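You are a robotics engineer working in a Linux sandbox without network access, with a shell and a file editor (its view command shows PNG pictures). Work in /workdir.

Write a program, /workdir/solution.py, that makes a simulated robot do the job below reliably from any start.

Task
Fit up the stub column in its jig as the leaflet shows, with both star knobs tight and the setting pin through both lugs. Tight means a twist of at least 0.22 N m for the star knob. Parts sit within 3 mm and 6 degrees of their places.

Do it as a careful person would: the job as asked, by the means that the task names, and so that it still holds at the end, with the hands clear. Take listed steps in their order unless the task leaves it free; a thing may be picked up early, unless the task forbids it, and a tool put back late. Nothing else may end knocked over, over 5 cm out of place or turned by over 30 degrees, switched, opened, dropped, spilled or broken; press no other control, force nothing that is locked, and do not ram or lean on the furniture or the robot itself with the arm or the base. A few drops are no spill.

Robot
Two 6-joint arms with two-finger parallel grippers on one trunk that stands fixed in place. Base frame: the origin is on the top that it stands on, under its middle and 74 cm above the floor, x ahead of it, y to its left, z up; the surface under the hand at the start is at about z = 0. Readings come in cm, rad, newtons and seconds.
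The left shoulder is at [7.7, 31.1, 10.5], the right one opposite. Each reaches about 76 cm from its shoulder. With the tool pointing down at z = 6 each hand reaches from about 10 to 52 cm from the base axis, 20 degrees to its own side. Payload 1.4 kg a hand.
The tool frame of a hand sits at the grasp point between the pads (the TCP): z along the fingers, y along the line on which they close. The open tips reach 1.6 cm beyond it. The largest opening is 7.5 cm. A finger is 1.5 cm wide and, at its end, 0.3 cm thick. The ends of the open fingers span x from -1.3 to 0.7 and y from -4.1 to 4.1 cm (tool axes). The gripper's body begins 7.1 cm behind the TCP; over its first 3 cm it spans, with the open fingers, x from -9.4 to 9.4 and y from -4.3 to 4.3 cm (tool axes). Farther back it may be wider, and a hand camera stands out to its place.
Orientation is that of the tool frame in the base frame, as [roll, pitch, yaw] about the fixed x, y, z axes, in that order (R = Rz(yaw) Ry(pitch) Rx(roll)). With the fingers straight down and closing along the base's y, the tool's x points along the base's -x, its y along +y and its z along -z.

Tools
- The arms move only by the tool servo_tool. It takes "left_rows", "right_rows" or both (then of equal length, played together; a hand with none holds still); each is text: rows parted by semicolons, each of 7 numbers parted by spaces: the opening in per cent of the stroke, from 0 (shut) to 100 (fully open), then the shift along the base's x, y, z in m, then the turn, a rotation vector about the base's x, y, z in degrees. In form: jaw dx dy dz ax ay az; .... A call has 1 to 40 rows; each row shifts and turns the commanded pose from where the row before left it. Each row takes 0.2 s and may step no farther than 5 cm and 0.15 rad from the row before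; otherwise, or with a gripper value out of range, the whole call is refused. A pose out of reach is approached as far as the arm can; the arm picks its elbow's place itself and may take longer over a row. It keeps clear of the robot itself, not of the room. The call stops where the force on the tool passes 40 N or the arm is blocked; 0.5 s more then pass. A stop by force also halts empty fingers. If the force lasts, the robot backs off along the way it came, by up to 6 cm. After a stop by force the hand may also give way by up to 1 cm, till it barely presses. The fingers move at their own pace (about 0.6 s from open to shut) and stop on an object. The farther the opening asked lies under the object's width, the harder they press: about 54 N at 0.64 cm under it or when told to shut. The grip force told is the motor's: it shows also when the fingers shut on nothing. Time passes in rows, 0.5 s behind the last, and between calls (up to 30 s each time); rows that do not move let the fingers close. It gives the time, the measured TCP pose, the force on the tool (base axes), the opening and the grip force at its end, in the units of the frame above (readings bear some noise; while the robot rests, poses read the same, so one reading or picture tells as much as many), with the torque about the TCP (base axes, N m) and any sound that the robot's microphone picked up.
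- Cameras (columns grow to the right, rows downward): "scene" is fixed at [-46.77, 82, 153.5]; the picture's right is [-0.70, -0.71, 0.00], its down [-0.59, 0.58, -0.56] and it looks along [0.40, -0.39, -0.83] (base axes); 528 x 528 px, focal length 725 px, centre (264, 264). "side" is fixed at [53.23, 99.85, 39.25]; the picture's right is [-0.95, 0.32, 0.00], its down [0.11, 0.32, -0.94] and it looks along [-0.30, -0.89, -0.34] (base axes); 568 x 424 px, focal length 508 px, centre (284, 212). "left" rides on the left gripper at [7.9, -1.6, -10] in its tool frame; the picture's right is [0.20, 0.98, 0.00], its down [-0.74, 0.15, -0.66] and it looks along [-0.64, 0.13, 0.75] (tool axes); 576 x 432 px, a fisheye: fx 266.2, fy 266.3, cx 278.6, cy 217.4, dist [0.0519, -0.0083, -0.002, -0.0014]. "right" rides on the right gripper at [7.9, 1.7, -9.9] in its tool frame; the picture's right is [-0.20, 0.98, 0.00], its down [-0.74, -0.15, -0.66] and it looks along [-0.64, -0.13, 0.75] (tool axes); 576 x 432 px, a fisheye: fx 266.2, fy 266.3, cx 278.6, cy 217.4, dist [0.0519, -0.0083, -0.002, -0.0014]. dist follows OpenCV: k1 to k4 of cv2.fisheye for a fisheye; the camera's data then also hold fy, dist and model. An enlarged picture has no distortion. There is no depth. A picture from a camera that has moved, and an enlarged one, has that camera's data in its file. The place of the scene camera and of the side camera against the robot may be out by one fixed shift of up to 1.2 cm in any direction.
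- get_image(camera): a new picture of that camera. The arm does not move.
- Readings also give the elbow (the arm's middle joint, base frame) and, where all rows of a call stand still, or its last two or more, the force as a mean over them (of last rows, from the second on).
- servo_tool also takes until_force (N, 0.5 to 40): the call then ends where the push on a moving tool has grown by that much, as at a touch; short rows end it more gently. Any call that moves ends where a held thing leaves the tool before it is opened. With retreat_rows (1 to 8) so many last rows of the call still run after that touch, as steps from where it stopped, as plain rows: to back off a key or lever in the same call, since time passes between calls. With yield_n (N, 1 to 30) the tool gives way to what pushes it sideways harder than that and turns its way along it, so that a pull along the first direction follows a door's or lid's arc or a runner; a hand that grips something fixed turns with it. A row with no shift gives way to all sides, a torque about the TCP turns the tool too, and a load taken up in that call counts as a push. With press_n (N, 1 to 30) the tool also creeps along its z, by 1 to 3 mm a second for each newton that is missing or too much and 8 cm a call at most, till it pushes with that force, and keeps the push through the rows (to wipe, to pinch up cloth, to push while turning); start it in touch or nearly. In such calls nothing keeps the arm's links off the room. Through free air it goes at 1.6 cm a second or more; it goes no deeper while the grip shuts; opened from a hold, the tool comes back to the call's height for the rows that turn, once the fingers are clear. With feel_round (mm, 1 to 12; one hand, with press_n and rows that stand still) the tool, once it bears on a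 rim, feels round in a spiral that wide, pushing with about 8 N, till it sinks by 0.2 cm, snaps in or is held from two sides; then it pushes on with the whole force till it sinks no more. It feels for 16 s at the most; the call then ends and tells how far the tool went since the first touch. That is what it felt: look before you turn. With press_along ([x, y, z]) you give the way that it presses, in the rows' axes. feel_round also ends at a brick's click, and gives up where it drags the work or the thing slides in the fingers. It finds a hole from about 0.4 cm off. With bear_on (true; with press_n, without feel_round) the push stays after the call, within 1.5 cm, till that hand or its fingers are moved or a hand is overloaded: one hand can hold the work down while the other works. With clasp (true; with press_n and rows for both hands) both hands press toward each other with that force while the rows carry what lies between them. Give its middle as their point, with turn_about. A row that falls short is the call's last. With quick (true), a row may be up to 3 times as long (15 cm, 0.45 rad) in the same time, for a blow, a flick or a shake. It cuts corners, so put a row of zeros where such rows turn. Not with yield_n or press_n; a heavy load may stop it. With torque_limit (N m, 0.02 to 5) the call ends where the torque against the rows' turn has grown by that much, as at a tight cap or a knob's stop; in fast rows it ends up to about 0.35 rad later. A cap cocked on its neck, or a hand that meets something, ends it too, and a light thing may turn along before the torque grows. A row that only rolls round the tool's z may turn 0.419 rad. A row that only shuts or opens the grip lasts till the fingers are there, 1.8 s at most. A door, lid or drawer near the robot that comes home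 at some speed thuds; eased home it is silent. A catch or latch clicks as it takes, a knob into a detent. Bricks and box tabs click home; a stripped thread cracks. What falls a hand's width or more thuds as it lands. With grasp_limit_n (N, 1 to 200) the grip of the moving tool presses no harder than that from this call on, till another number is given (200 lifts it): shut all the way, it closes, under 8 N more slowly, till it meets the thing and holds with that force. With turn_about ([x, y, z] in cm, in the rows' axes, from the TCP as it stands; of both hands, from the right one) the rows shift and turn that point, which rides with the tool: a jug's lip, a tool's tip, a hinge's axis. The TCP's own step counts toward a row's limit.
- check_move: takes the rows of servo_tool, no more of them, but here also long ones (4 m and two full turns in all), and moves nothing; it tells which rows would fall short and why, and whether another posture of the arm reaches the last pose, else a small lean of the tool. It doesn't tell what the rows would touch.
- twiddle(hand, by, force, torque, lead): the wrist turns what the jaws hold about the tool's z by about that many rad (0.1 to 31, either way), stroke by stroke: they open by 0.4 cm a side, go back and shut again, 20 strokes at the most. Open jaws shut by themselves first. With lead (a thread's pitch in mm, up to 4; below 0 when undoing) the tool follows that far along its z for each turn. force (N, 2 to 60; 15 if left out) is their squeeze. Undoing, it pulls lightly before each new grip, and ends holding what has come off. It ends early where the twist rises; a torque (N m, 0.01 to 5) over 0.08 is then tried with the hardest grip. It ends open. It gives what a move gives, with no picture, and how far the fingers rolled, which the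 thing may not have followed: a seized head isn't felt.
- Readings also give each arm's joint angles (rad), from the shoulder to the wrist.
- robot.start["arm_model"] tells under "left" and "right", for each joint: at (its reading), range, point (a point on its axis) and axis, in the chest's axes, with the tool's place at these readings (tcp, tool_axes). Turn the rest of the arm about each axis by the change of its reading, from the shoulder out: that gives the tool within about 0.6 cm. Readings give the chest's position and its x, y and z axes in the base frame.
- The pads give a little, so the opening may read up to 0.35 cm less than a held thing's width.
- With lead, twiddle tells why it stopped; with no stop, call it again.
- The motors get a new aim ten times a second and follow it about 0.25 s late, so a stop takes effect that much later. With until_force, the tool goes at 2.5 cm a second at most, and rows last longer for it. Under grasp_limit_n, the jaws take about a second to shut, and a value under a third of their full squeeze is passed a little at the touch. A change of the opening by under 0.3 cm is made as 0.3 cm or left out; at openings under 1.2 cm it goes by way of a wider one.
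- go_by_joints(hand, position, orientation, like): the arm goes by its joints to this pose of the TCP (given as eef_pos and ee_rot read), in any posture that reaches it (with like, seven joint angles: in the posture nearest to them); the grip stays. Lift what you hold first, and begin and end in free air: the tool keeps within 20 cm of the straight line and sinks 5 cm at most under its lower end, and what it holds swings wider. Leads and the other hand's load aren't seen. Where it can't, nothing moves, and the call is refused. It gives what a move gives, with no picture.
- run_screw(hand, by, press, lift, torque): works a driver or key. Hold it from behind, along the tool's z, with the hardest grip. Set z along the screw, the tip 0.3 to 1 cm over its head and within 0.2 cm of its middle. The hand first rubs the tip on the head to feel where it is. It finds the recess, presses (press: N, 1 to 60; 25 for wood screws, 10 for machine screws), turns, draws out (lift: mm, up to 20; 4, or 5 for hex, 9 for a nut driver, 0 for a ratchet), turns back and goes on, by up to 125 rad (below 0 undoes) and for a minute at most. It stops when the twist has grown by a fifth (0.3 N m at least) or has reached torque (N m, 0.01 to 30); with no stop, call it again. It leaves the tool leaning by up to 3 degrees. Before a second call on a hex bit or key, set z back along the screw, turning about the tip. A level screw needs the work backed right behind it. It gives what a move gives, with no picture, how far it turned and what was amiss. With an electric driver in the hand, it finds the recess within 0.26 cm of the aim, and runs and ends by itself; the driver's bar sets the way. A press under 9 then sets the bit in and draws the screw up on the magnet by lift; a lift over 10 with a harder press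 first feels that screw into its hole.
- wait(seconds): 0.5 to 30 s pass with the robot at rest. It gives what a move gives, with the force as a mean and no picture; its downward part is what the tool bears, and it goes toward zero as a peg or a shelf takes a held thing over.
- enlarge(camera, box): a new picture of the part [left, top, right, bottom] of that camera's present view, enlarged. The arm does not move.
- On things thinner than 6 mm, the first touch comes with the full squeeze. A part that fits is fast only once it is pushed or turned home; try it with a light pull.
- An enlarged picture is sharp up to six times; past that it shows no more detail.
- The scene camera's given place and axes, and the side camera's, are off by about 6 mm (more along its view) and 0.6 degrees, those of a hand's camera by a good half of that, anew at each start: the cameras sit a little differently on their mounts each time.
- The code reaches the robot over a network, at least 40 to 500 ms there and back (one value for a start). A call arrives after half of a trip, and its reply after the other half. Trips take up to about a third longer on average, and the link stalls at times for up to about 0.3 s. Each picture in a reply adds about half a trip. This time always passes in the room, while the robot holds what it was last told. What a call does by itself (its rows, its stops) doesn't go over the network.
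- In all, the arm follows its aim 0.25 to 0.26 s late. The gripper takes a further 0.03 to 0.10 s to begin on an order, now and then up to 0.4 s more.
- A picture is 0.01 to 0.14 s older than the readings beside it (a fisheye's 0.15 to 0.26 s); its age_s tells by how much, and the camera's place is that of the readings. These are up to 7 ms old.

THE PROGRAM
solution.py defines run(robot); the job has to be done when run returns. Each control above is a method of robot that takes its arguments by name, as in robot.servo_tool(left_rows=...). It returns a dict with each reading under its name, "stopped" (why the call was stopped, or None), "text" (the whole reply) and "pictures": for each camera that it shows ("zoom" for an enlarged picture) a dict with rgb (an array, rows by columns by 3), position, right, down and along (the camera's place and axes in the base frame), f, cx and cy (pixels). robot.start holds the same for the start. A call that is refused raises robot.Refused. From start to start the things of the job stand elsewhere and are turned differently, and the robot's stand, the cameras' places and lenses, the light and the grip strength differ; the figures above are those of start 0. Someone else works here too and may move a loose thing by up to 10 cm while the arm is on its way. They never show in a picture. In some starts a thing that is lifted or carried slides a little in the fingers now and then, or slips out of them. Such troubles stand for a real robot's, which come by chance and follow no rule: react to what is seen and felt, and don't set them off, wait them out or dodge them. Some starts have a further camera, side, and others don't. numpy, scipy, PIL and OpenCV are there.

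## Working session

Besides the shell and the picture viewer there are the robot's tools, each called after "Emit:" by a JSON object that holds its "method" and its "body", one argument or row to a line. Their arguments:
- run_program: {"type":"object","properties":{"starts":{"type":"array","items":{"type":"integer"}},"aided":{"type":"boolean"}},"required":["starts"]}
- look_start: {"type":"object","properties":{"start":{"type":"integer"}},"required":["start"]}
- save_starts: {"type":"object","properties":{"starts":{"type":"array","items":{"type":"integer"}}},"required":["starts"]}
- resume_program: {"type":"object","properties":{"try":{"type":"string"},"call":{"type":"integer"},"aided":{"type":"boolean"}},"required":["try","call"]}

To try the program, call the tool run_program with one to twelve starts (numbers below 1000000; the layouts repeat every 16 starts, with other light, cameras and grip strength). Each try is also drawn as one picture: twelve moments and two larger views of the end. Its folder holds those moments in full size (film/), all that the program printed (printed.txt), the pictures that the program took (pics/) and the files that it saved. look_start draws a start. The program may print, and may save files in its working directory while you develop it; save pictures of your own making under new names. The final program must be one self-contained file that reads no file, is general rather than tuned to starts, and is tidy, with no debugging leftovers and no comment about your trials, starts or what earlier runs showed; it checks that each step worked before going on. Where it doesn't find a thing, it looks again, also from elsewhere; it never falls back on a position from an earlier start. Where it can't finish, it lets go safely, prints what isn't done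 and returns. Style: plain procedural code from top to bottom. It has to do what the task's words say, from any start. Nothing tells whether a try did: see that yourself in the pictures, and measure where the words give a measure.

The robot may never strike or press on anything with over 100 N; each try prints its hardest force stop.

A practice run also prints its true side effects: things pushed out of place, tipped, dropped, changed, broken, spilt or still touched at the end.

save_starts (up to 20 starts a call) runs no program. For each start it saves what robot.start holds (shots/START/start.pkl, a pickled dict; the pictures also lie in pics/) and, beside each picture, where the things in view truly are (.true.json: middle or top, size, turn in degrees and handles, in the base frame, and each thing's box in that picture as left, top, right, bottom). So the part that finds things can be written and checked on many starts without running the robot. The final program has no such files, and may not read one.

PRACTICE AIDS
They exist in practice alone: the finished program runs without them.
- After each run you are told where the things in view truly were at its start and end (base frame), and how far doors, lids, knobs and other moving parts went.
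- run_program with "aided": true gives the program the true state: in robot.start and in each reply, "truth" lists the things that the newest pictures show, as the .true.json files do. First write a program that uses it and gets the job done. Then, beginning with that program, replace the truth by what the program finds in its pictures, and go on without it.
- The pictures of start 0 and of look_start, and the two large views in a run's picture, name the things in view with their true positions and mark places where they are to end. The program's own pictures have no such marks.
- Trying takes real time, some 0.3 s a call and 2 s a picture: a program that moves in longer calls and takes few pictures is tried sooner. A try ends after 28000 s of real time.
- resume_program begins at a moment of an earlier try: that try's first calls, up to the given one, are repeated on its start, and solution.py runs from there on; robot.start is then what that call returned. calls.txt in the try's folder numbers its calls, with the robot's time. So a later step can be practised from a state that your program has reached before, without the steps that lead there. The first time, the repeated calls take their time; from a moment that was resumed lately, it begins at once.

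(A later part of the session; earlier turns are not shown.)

Emit:
{"method": "run_program", "body": {
  "starts": [240,243,245,249,252,254]
}}

```text
start 240: the program did not end by itself; ended at 1947 s after 929 calls; force stops 0; side effects: none; picture: runs/039_start240/film.png
truly, at the start (base frame, cm): sole plate middle [29.0, 45.8, 2.3], turned -82.0 degrees; slotted head plate middle [41.8, 47.6, 2.3], turned -82.0 degrees; square post middle [11.2, 50.3, 5.3], turned 179.0 degrees; stiffener gusset middle [21.5, -3.6, 4.7], turned 180.0 degrees; stiffener gusset middle [21.5, -8.6, 4.7], turned 180.0 degrees; stiffener gusset middle [21.5, -13.6, 4.7], turned 180.0 degrees; stiffener gusset middle [21.5, -18.6, 4.7], turned 180.0 degrees; fork lug middle [30.0, -3.6, 3.9], turned 180.0 degrees; fork lug middle [30.0, -8.6, 3.9], turned 180.0 degrees; setting pin middle [30.0, -16.6, 3.4], turned -90.0 degrees; clamp strap middle [15.0, 42.0, 0.5], turned 122.0 degrees; clamp strap middle [54.9, 44.9, 0.5], turned 66.0 degrees; star knob middle [29.2, -26.1, 1.2], turned -121.0 degrees; star knob middle [55.4, -16.1, 1.2], turned -68.0 degrees; plate rest middle [34.2, 46.5, 1.0], turned -82.0 degrees; gusset holder middle [25.7, -11.1, 1.6], turned -90.0 degrees
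truly, at the end (base frame, cm): sole plate middle [32.0, 15.0, 2.3], turned -180.0 degrees; slotted head plate middle [41.8, 47.6, 2.3], turned -82.0 degrees; square post middle [56.9, 45.5, 2.5], turned -92.0 degrees; stiffener gusset middle [21.5, -3.6, 4.7], turned 180.0 degrees; stiffener gusset middle [21.5, -8.6, 4.7], turned 180.0 degrees; stiffener gusset middle [21.5, -13.6, 4.7], turned 180.0 degrees; stiffener gusset middle [21.5, -18.6, 4.7], turned 180.0 degrees; fork lug middle [30.0, -3.6, 3.9], turned 180.0 degrees; fork lug middle [30.0, -8.6, 3.9], turned 180.0 degrees; setting pin middle [30.0, -16.6, 3.4], turned -90.0 degrees; clamp strap middle [27.5, 5.9, 3.1], turned -90.0 degrees; clamp strap middle [36.4, 24.0, 3.1], turned -90.0 degrees; star knob middle [27.5, 6.0, 5.6], turned -119.0 degrees; star knob middle [36.5, 24.0, 5.6], turned 50.0 degrees; plate rest middle [34.2, 46.5, 1.0], turned -82.0 degrees; stub column leaflet middle [64.4, 10.7, 13.3], turned -81.0 degrees

start 243: the program ran to its end; ended at 2842 s after 1616 calls; force stops 0; side effects: none; picture: runs/039_start243/film.png
truly, at the start (base frame, cm): sole plate middle [34.5, 53.1, 2.3], turned -90.0 degrees; slotted head plate middle [47.5, 53.1, 2.3], turned -90.0 degrees; square post middle [46.9, 72.7, 5.3], turned -36.0 degrees; stiffener gusset middle [15.4, -0.5, 4.7], turned -159.0 degrees; stiffener gusset middle [17.2, -5.2, 4.7], turned -159.0 degrees; stiffener gusset middle [19.0, -9.8, 4.7], turned -159.0 degrees; stiffener gusset middle [20.8, -14.5, 4.7], turned -159.0 degrees; fork lug middle [23.2, 2.6, 3.9], turned -159.0 degrees; fork lug middle [25.0, -2.1, 3.9], turned -159.0 degrees; setting pin middle [27.9, -9.6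, 3.4], turned -69.0 degrees; clamp strap middle [48.6, 36.0, 0.5], turned 29.0 degrees; clamp strap middle [21.4, 64.4, 0.5], turned 6.0 degrees; star knob middle [37.5, 7.1, 1.2], turned 161.0 degrees; star knob middle [50.0, 4.8, 1.2], turned 136.0 degrees; stub column leaflet middle [66.1, 28.7, 13.3], turned -91.0 degrees; plate rest middle [39.7, 53.1, 1.0], turned -90.0 degrees
truly, at the end (base frame, cm): sole plate middle [32.0, 25.0, 2.3], turned 180.0 degrees; slotted head plate middle [32.1, 25.0, 12.3], turned 90.0 degrees; square post middle [32.1, 24.9, 7.3], turned -90.0 degrees; stiffener gusset middle [32.0, 29.4, 5.3], turned 91.0 degrees; stiffener gusset middle [36.5, 25.0, 5.3], turned 0.0 degrees; stiffener gusset middle [32.0, 20.5, 5.3], turned -90.0 degrees; stiffener gusset middle [27.6, 25.0, 5.3], turned 180.0 degrees; fork lug middle [23.3, 2.1, 3.9], turned -159.0 degrees; fork lug middle [33.7, 24.9, 14.5], turned -91.0 degrees; setting pin middle [28.0, -9.5, 3.4], turned -66.0 degrees; clamp strap middle [27.5, 16.0, 3.1], turned -90.0 degrees; clamp strap middle [36.6, 34.0, 3.1], turned 90.0 degrees; star knob middle [36.5, 34.0, 5.6], turned -179.0 degrees; star knob middle [27.5, 16.0, 5.6], turned 121.0 degrees; gusset holder middle [22.0, -6.0, 1.6], turned -69.0 degrees
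GIVEUP lug 1 Trouble('the lug 1 could not be brought to its place')
FAIL Trouble('the lug 1 could not be brought to its place')

start 245: the program ran to its end; ended at 3578 s after 2525 calls; force stops 0; side effects: col post is still touched; picture: runs/039_start245/film.png
truly, at the start (base frame, cm): sole plate middle [18.2, 41.6, 2.3], turned -85.0 degrees; slotted head plate middle [31.2, 42.7, 2.3], turned -85.0 degrees; square post middle [45.0, 20.8, 5.3], turned -70.0 degrees; stiffener gusset middle [29.7, -9.3, 4.7], turned 179.0 degrees; stiffener gusset middle [29.6, -14.2, 4.7], turned 179.0 degrees; stiffener gusset middle [29.5, -19.2, 4.7], turned 179.0 degrees; stiffener gusset middle [29.4, -24.2, 4.7], turned 179.0 degrees; fork lug middle [38.2, -9.4, 3.9], turned 179.0 degrees; fork lug middle [38.0, -14.4, 3.9], turned 179.0 degrees; setting pin middle [37.9, -22.4, 3.4], turned -91.0 degrees; clamp strap middle [47.2, 37.3, 0.5], turned 76.0 degrees; clamp strap middle [54.9, 45.5, 0.5], turned 70.0 degrees; star knob middle [19.7, -15.2, 1.2], turned -88.0 degrees; star knob middle [46.0, -10.9, 1.2], turned 132.0 degrees; gusset holder middle [33.7, -16.8, 1.6], turned -91.0 degrees; plate rest middle [23.4, 42.1, 1.0], turned -85.0 degrees
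truly, at the end (base frame, cm): sole plate middle [32.0, 15.0, 2.3], turned -180.0 degrees; slotted head plate middle [31.2, 42.7, 2.3], turned -85.0 degrees; square post middle [32.1, 14.3, 9.1], turned 90.0 degrees; stiffener gusset middle [29.7, -9.3, 4.7], turned 179.0 degrees; stiffener gusset middle [29.6, -14.2, 4.7], turned 179.0 degrees; stiffener gusset middle [29.5, -19.2, 4.7], turned 179.0 degrees; stiffener gusset middle [29.4, -24.2, 4.7], turned 179.0 degrees; fork lug middle [38.1, -10.6, 3.8], turned 179.0 degrees; fork lug middle [38.0, -14.4, 3.9], turned 179.0 degrees; setting pin middle [37.9, -22.4, 3.4], turned -91.0 degrees; clamp strap middle [36.5, 24.0, 3.1], turned -91.0 degrees; clamp strap middle [27.5, 5.9, 3.1], turned -90.0 degrees; star knob middle [36.5, 24.0, 5.6], turned -59.0 degrees; star knob middle [35.8, -5.1, 1.2], turned -125.0 degrees; plate rest middle [23.4, 42.1, 1.0], turned -85.0 degrees; stub column leaflet middle [65.0, 13.0, 13.3], turned -96.0 degrees
GIVEUP knob 2 Trouble('no hand can take the knob 2 from where it is to its place')
GIVEUP post Trouble('the post could not be brought to its place')
FAIL Trouble('the post could not be brought to its place')

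start 249: the program ran to its end; ended at 2948 s after 1573 calls; force stops 0; side effects: none; picture: runs/039_start249/film.png
truly, at the start (base frame, cm): sole plate middle [33.4, 41.2, 2.3], turned -82.0 degrees; slotted head plate middle [46.2, 43.1, 2.3], turned -82.0 degrees; square post middle [40.4, 64.0, 5.3], turned -56.0 degrees; stiffener gusset middle [24.9, -6.9, 4.7], turned 164.0 degrees; stiffener gusset middle [23.5, -11.7, 4.7], turned 164.0 degrees; stiffener gusset middle [22.2, -16.5, 4.7], turned 164.0 degrees; stiffener gusset middle [20.8, -21.3, 4.7], turned 164.0 degrees; fork lug middle [33.0, -9.1, 3.9], turned 164.0 degrees; fork lug middle [31.7, -14.0, 3.9], turned 164.0 degrees; setting pin middle [29.5, -21.7, 3.4], turned -106.0 degrees; clamp strap middle [30.2, 60.3, 0.5], turned 87.0 degrees; clamp strap middle [10.6, 50.4, 0.5], turned -157.0 degrees; star knob middle [17.5, 2.8, 1.2], turned 118.0 degrees; star knob middle [51.1, -18.7, 1.2], turned -126.0 degrees; plate rest middle [38.6, 42.0, 1.0], turned -82.0 degrees; gusset holder middle [26.9, -15.2, 1.6], turned -106.0 degrees
truly, at the end (base frame, cm): sole plate middle [32.0, 15.0, 2.3], turned -90.0 degrees; slotted head plate middle [31.9, 15.0, 12.3], turned -91.0 degrees; square post middle [31.9, 15.0, 7.3], turned -90.0 degrees; stiffener gusset middle [36.4, 15.0, 5.3], turned 0.0 degrees; stiffener gusset middle [31.9, 19.4, 5.3], turned 91.0 degrees; stiffener gusset middle [25.3, -2.5, 0.3], turned -108.0 degrees; stiffener gusset middle [32.0, 10.5, 5.3], turned -90.0 degrees; fork lug middle [30.3, 15.0, 14.5], turned -90.0 degrees; fork lug middle [33.9, 14.9, 14.5], turned 89.0 degrees; setting pin middle [30.0, 15.0, 15.1],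 turned 85.0 degrees; clamp strap middle [27.5, 5.9, 3.1], turned -90.0 degrees; clamp strap middle [36.4, 24.0, 3.1], turned 90.0 degrees; star knob middle [27.4, 16.0, 3.8], turned -45.0 degrees; star knob middle [27.5, 6.0, 5.7], turned -179.0 degrees; gusset holder middle [26.9, -15.2, 1.6], turned -106.0 degrees; plate rest middle [38.6, 42.0, 1.0], turned -82.0 degrees
GIVEUP knob 1 Trouble('no hand can take the knob 1 from where it is to its place')
GIVEUP gusset 3 Trouble('no hand can take the gusset 3 from where it is to its place')

start 252: the program ran to its end; ended at 1855 s after 963 calls; force stops 0; side effects: col knob1 on the floor; picture: runs/039_start252/film.png
truly, at the start (base frame, cm): sole plate middle [31.5, 20.2, 2.3], turned -85.0 degrees; slotted head plate middle [44.5, 21.5, 2.3], turned -85.0 degrees; square post middle [38.4, 43.7, 5.3], turned -4.0 degrees; stiffener gusset middle [24.9, -23.9, 4.7], turned -180.0 degrees; stiffener gusset middle [24.9, -28.9, 4.7], turned -180.0 degrees; stiffener gusset middle [24.9, -33.9, 4.7], turned -180.0 degrees; stiffener gusset middle [25.0, -38.9, 4.7], turned -180.0 degrees; fork lug middle [33.4, -23.9, 3.9], turned -180.0 degrees; fork lug middle [33.4, -28.9, 3.9], turned -180.0 degrees; setting pin middle [33.4, -36.9, 3.4], turned -90.0 degrees; clamp strap middle [15.5, 18.7, 0.5], turned 129.0 degrees; clamp strap middle [23.0, 45.9, 0.5], turned 76.0 degrees; star knob middle [14.9, -3.4, 1.2], turned -141.0 degrees; star knob middle [42.0, -52.0, 1.2], turned 39.0 degrees; plate rest middle [36.7, 20.7, 1.0], turned -85.0 degrees; gusset holder middle [29.1, -31.4, 1.6], turned -90.0 degrees
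truly, at the end (base frame, cm): sole plate middle [32.0, -5.0, 2.3], turned -90.0 degrees; slotted head plate middle [44.4, 23.1, 2.3], turned -83.0 degrees; square post middle [69.9, -2.5, 2.5], turned -143.0 degrees; stiffener gusset middle [24.9, -23.9, 4.7], turned -180.0 degrees; stiffener gusset middle [24.9, -28.9, 4.7], turned -180.0 degrees; stiffener gusset middle [24.9, -33.9, 4.7], turned -180.0 degrees; stiffener gusset middle [25.0, -38.9, 4.7], turned -180.0 degrees; fork lug middle [33.4, -23.9, 3.9], turned -180.0 degrees; fork lug middle [33.4, -28.9, 3.9], turned -180.0 degrees; setting pin middle [33.4, -36.9, 3.4], turned -90.0 degrees; clamp strap middle [36.5, 3.9, 3.1], turned 90.0 degrees; clamp strap middle [27.6, -13.9, 3.1], turned -90.0 degrees; star knob middle [36.5, 4.0, 5.6], turned -59.0 degrees; star knob middle [59.4, -77.0, -72.3], turned 142.0 degrees; gusset holder middle [29.1, -31.4, 1.6], turned -90.0 degrees; plate rest middle [36.7, 20.6, 1.0], turned -85.0 degrees
GIVEUP knob 2 Trouble('the knob 2 was not found')
GIVEUP post Trouble('no hand can take the post from where it is to its place')
FAIL Trouble('no hand can take the post from where it is to its place')

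start 254: the program ran to its end; ended at 3948 s after 2225 calls; force stops 0; side effects: col lug1 was dropped, not set down; col lug0 was dropped, not set down; col pin was dropped, not set down; picture: runs/039_start254/film.png
truly, at the start (base frame, cm): sole plate middle [23.6, 42.4, 2.3], turned -100.0 degrees; slotted head plate middle [36.4, 40.1, 2.3], turned -100.0 degrees; square post middle [54.7, 53.7, 5.3], turned -72.0 degrees; stiffener gusset middle [28.2, -10.6, 4.7], turned -167.0 degrees; stiffener gusset middle [29.3, -15.5, 4.7], turned -167.0 degrees; stiffener gusset middle [30.4, -20.4, 4.7], turned -167.0 degrees; stiffener gusset middle [31.5, -25.3, 4.7], turned -167.0 degrees; fork lug middle [36.5, -8.8, 3.9], turned -167.0 degrees; fork lug middle [37.5, -13.7, 3.9], turned -167.0 degrees; setting pin middle [39.3, -21.5, 3.4], turned -77.0 degrees; clamp strap middle [7.9, 51.7, 0.5], turned -23.0 degrees; clamp strap middle [33.2, 59.6, 0.5], turned 2.0 degrees; star knob middle [49.2, 11.0, 1.2], turned -117.0 degrees; star knob middle [57.2, -13.2, 1.2], turned 175.0 degrees; gusset holder middle [33.9, -17.0, 1.6], turned -77.0 degrees; plate rest middle [28.8, 41.5, 1.0], turned -100.0 degrees
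truly, at the end (base frame, cm): sole plate middle [32.0, 15.0, 2.3], turned -180.0 degrees; slotted head plate middle [32.1, 15.1, 12.3], turned 90.0 degrees; square post middle [32.1, 15.0, 7.3], turned -90.0 degrees; stiffener gusset middle [32.1, 19.5, 5.3], turned 90.0 degrees; stiffener gusset middle [32.1, 10.6, 5.3], turned -90.0 degrees; stiffener gusset middle [27.6, 15.0, 5.3], turned 180.0 degrees; stiffener gusset middle [36.5, 15.0, 5.3], turned 0.0 degrees; fork lug middle [30.5, 15.1, 14.5], turned 90.0 degrees; fork lug middle [33.6, 15.0, 14.5], turned -90.0 degrees; setting pin middle [34.1, 15.0, 15.1], turned 88.0 degrees; clamp strap middle [36.5, 24.0, 3.1], turned 90.0 degrees; clamp strap middle [27.5, 5.9, 3.1], turned -90.0 degrees; star knob middle [36.5, 24.0, 5.6], turned -59.0 degrees; star knob middle [27.5, 6.0, 5.7], turned 1.0 degrees; plate rest middle [28.8, 41.5, 1.0], turned -100.0 degrees; stub column leaflet middle [64.0, 13.7, 13.3], turned -92.0 degrees
```

```bash
cd /workdir; ls runs | tail -20
```

```text
036_start211
036_start215
036_start219
036_start220
036_start222
037_start215
038_start225
038_start228
038_start230
038_start231
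038_start234
038_start235
038_start236
038_start237
039_start240
039_start243
039_start245
039_start249
039_start252
039_start254
```

```bash
cd /workdir; ls runs/039_start240; tail -30 runs/039_start240/printed.txt | cut -c1-220; tail -5 runs/039_start240/calls.txt | cut -c1-220
```

```text
calls.txt
cell_carriedknob1.pkl
cell_carriedknob2.pkl
cell_carriedsole.pkl
cell_carriedstrap1.pkl
cell_carriedstrap2.pkl
cell_knob1.pkl
cell_knob2.pkl
cell_sole.pkl
cell_strap1.pkl
cell_strap2.pkl
cell_survey.pkl
cell_trouble0.pkl
cell_trouble1.pkl
cell_trouble2.pkl
cell_trouble3.pkl
cell_trouble4.pkl
film
film.png
log.txt
pics
printed.txt
snaps
solution.py
925 1918.4 s enlarge
926 1939.9 s servo_tool
927 1943.9 s servo_tool
928 1945.5 s wait
929 1946.2 s get_image
```

```bash
cd /workdir; tail -25 runs/039_start240/log.txt | cut -c1-250; echo; cat runs/039_start240/printed.txt | wc; cat dev/drops.py
```

```text
post tabs [0.4  0.06 0.01 0.  ]
look 134 post post=0.63/661 hand [-0.02  0.02  0.02 -0.41  0.05  0.05]
   moved post [ 0.   -0.29  0.05  0.    0.    0.  ]
  miss 2.59 0.9
post tabs [0.32 0.1  0.02 0.  ]
look 135 post post=0.63/795 hand [ 0.01 -0.08 -0.01  0.07 -0.01 -0.04]
   moved post [0.   0.05 0.   0.   0.   0.  ]
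  miss 0.27 0.39
  miss 1.37 0.39
post tabs [0.32 0.06 0.06 0.  ]
look 136 post post=0.64/800 hand [-0.    0.01  0.    0.04  0.    0.04]
   moved post [ 0.   -0.01  0.    0.    0.    0.  ]
  miss 0.09 0.45
  stand 0.39
  stand 0.44
  stand 0.49
  dragged [52.18 47.79  5.26] [1.6, -0.8, -0.6]
  spot [55.2 47.   1.2] 1.7
  spot [54.8 39.   1.2] 0.54
  spot [60.4 53.   1.2] 0.41
RECOGNISE 137 post 0 [55.2 47.   1.2] [0.72, 0.71, 0.69, 0.69] 0.72 334.0 [[ 0.06  1.   -0.01]
 [56.62 40.49  2.49]]
RECOGNISE 138 post 1 [56.93 45.78  2.42] [0.68, 0.67, 0.68, 0.69, 0.69, 0.69, 0.69, 0.69] 0.69 647.0 [[-0.05 -1.   -0.01]
 [57.29 50.55  2.21]]
DRAG post left 42 [-5.2  3.   0. ] 4.81

      0       0       0
import os; os.environ["OPENBLAS_NUM_THREADS"]="1"
import sys; sys.path.insert(0,'/workdir/dev')
from handle import *
import handle
from devtools import *
import traceback
CHANCE={'sole':.5,'strap':.3,'knob':.7,'post':.6,'gusset':.6,'head':.6,'lug':.7,'pin':.8}
def run(robot):
    cell=new_cell(Counted(robot))
    rng=np.random.default_rng(int(abs(robot.start['left_eef_pos'][0]*1000+robot.start['pictures']['left']['rgb'].sum()%997)))
    seen=set(); carry0,bring0=handle.carry,handle.bring
    def carry(cell,name,plan):
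        hand=plan['hand']
        if name not in seen:
            seen.add(name)
            if rng.random()<CHANCE[kind_of(name)]:
                M,back=goal_of(cell,plan),inverse(cell['things'][name]['at'])
                qs=[joints_for(cell[hand],lifted(kind_of(name),plan['place'],M,m)@back) for m in (2,1,0)]
                path=route(cell,hand,next(q for q in qs if q is not None))
                dense=np.vstack([between(a,b,0.02) for a,b in zip(path,path[1:])]); f=rng.uniform(0.05,1)
                travel(cell,hand,dense[int(f*(len(dense)-1))])
                open_to(cell,hand,plan['grip']['width']+1.0); open_to(cell,hand,0)
                note('DROP',name,f,placed(cell['things'],name)[:3,3],'t',cell['now']['time'])
                raise Trouble('dropped')
        carry0(cell,name,plan)
    def bring(cell,name,goal,stops):
        try: bring0(cell,name,goal,stops)
        except Exception as e:
            note('GIVEUP',name,traceback.format_exc()); checkpoint(cell,'giveup'+name); print('GIVEUP',name,repr(e))
            if kind_of(name) in ('sole','post','head','lug','pin'): raise
            cell['unseen']=[]
            if name in cell['things'] and cell['things'][name]['parent'] in SIDE: set_aside(cell,name)
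    handle.carry,handle.bring=carry,bring
    handle.screw_down=lambda *a:None; handle.true_up=lambda *a:None
    try:
        survey(cell); checkpoint(cell,'survey'); fit_up(cell)
    except Exception as e:
        note(traceback.format_exc()); checkpoint(cell,'fail'); print('FAIL',repr(e))
```

```bash
cd /workdir; cat dev/full.py; cat dev/build.py; wc -l dev/{geo,kin,track,parts,arm,see,find,plan,handle}.py
```

```text
import os; os.environ["OPENBLAS_NUM_THREADS"]="1"
import sys; sys.path.insert(0,'/workdir/dev')
from handle import *
from devtools import *
import traceback
def run(robot):
    cell=new_cell(Counted(robot))
    try:
        survey(cell)
        checkpoint(cell,'survey')
        fit_up(cell)
    except Exception as e:
        note(traceback.format_exc()); checkpoint(cell,'fail'); print('FAIL',repr(e))
# builds /workdir/final.py: one tidy file without the practice-only lines
import ast, re, sys
HEAD = open('/workdir/dev/head.txt').read()
parts = []
for name in 'geo kin track parts arm see find plan handle'.split():
    text = open(f'/workdir/dev/{name}.py').read()
    text = re.sub(r'#DEV\{.*?#DEV\}\n', '', text, flags=re.S)
    lines, drop = text.split('\n'), set()
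    for n in ast.walk(ast.parse(text)):
        dev = isinstance(n, ast.Expr) and isinstance(n.value, ast.Call) and getattr(n.value.func, 'id', '') in ('note', 'checkpoint', 'keep')
        dev |= isinstance(n, ast.Assign) and ast.unparse(n.targets[0]) == "cell['plan']"
        dev |= isinstance(n, (ast.Import, ast.ImportFrom))
        if dev:
            drop |= set(range(n.lineno - 1, n.end_lineno))
    parts.append('\n'.join(l for k, l in enumerate(lines) if k not in drop).strip('\n'))
text = HEAD + '\n\n' + '\n\n\n'.join(parts) + '\n'
text = re.sub(r'except (\S+) as trouble:\n(?![^\n]*trouble)', r'except \1:\n', text)
tree = ast.parse(text)
open('/workdir/final.py', 'w').write(text)
names = [n.id for n in ast.walk(tree) if isinstance(n, ast.Name) and isinstance(n.ctx, ast.Load)]
for n in tree.body:
    tops = [n.name] if isinstance(n, (ast.FunctionDef, ast.ClassDef)) else [t.id for t in ast.walk(n) if isinstance(t, ast.Name) and isinstance(t.ctx, ast.Store) and t.id.isupper()]
    for t in tops:
        if t not in names and t != 'run': print('unused', t)
    if isinstance(n, ast.FunctionDef):
        stored = {t.id for t in ast.walk(n) if isinstance(t, ast.Name) and isinstance(t.ctx, ast.Store)} | {a.arg for a in n.args.args}
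        for t in stored - {t.id for t in ast.walk(n) if isinstance(t, ast.Name) and isinstance(t.ctx, ast.Load)} - {'_'}: print('unused local', n.name, t)
print([w for w in ('note', 'snap', 'keep(', 'checkpoint') if re.search(r'\b' + re.escape(w) + r'\(?' , text) and w + '(' in text], len(text.split('\n')), 'lines; longest', max(map(len, text.split('\n'))))
   214 dev/geo.py
    66 dev/kin.py
   217 dev/track.py
   118 dev/parts.py
   313 dev/arm.py
    97 dev/see.py
   164 dev/find.py
   328 dev/plan.py
  1036 dev/handle.py
  2553 total
```

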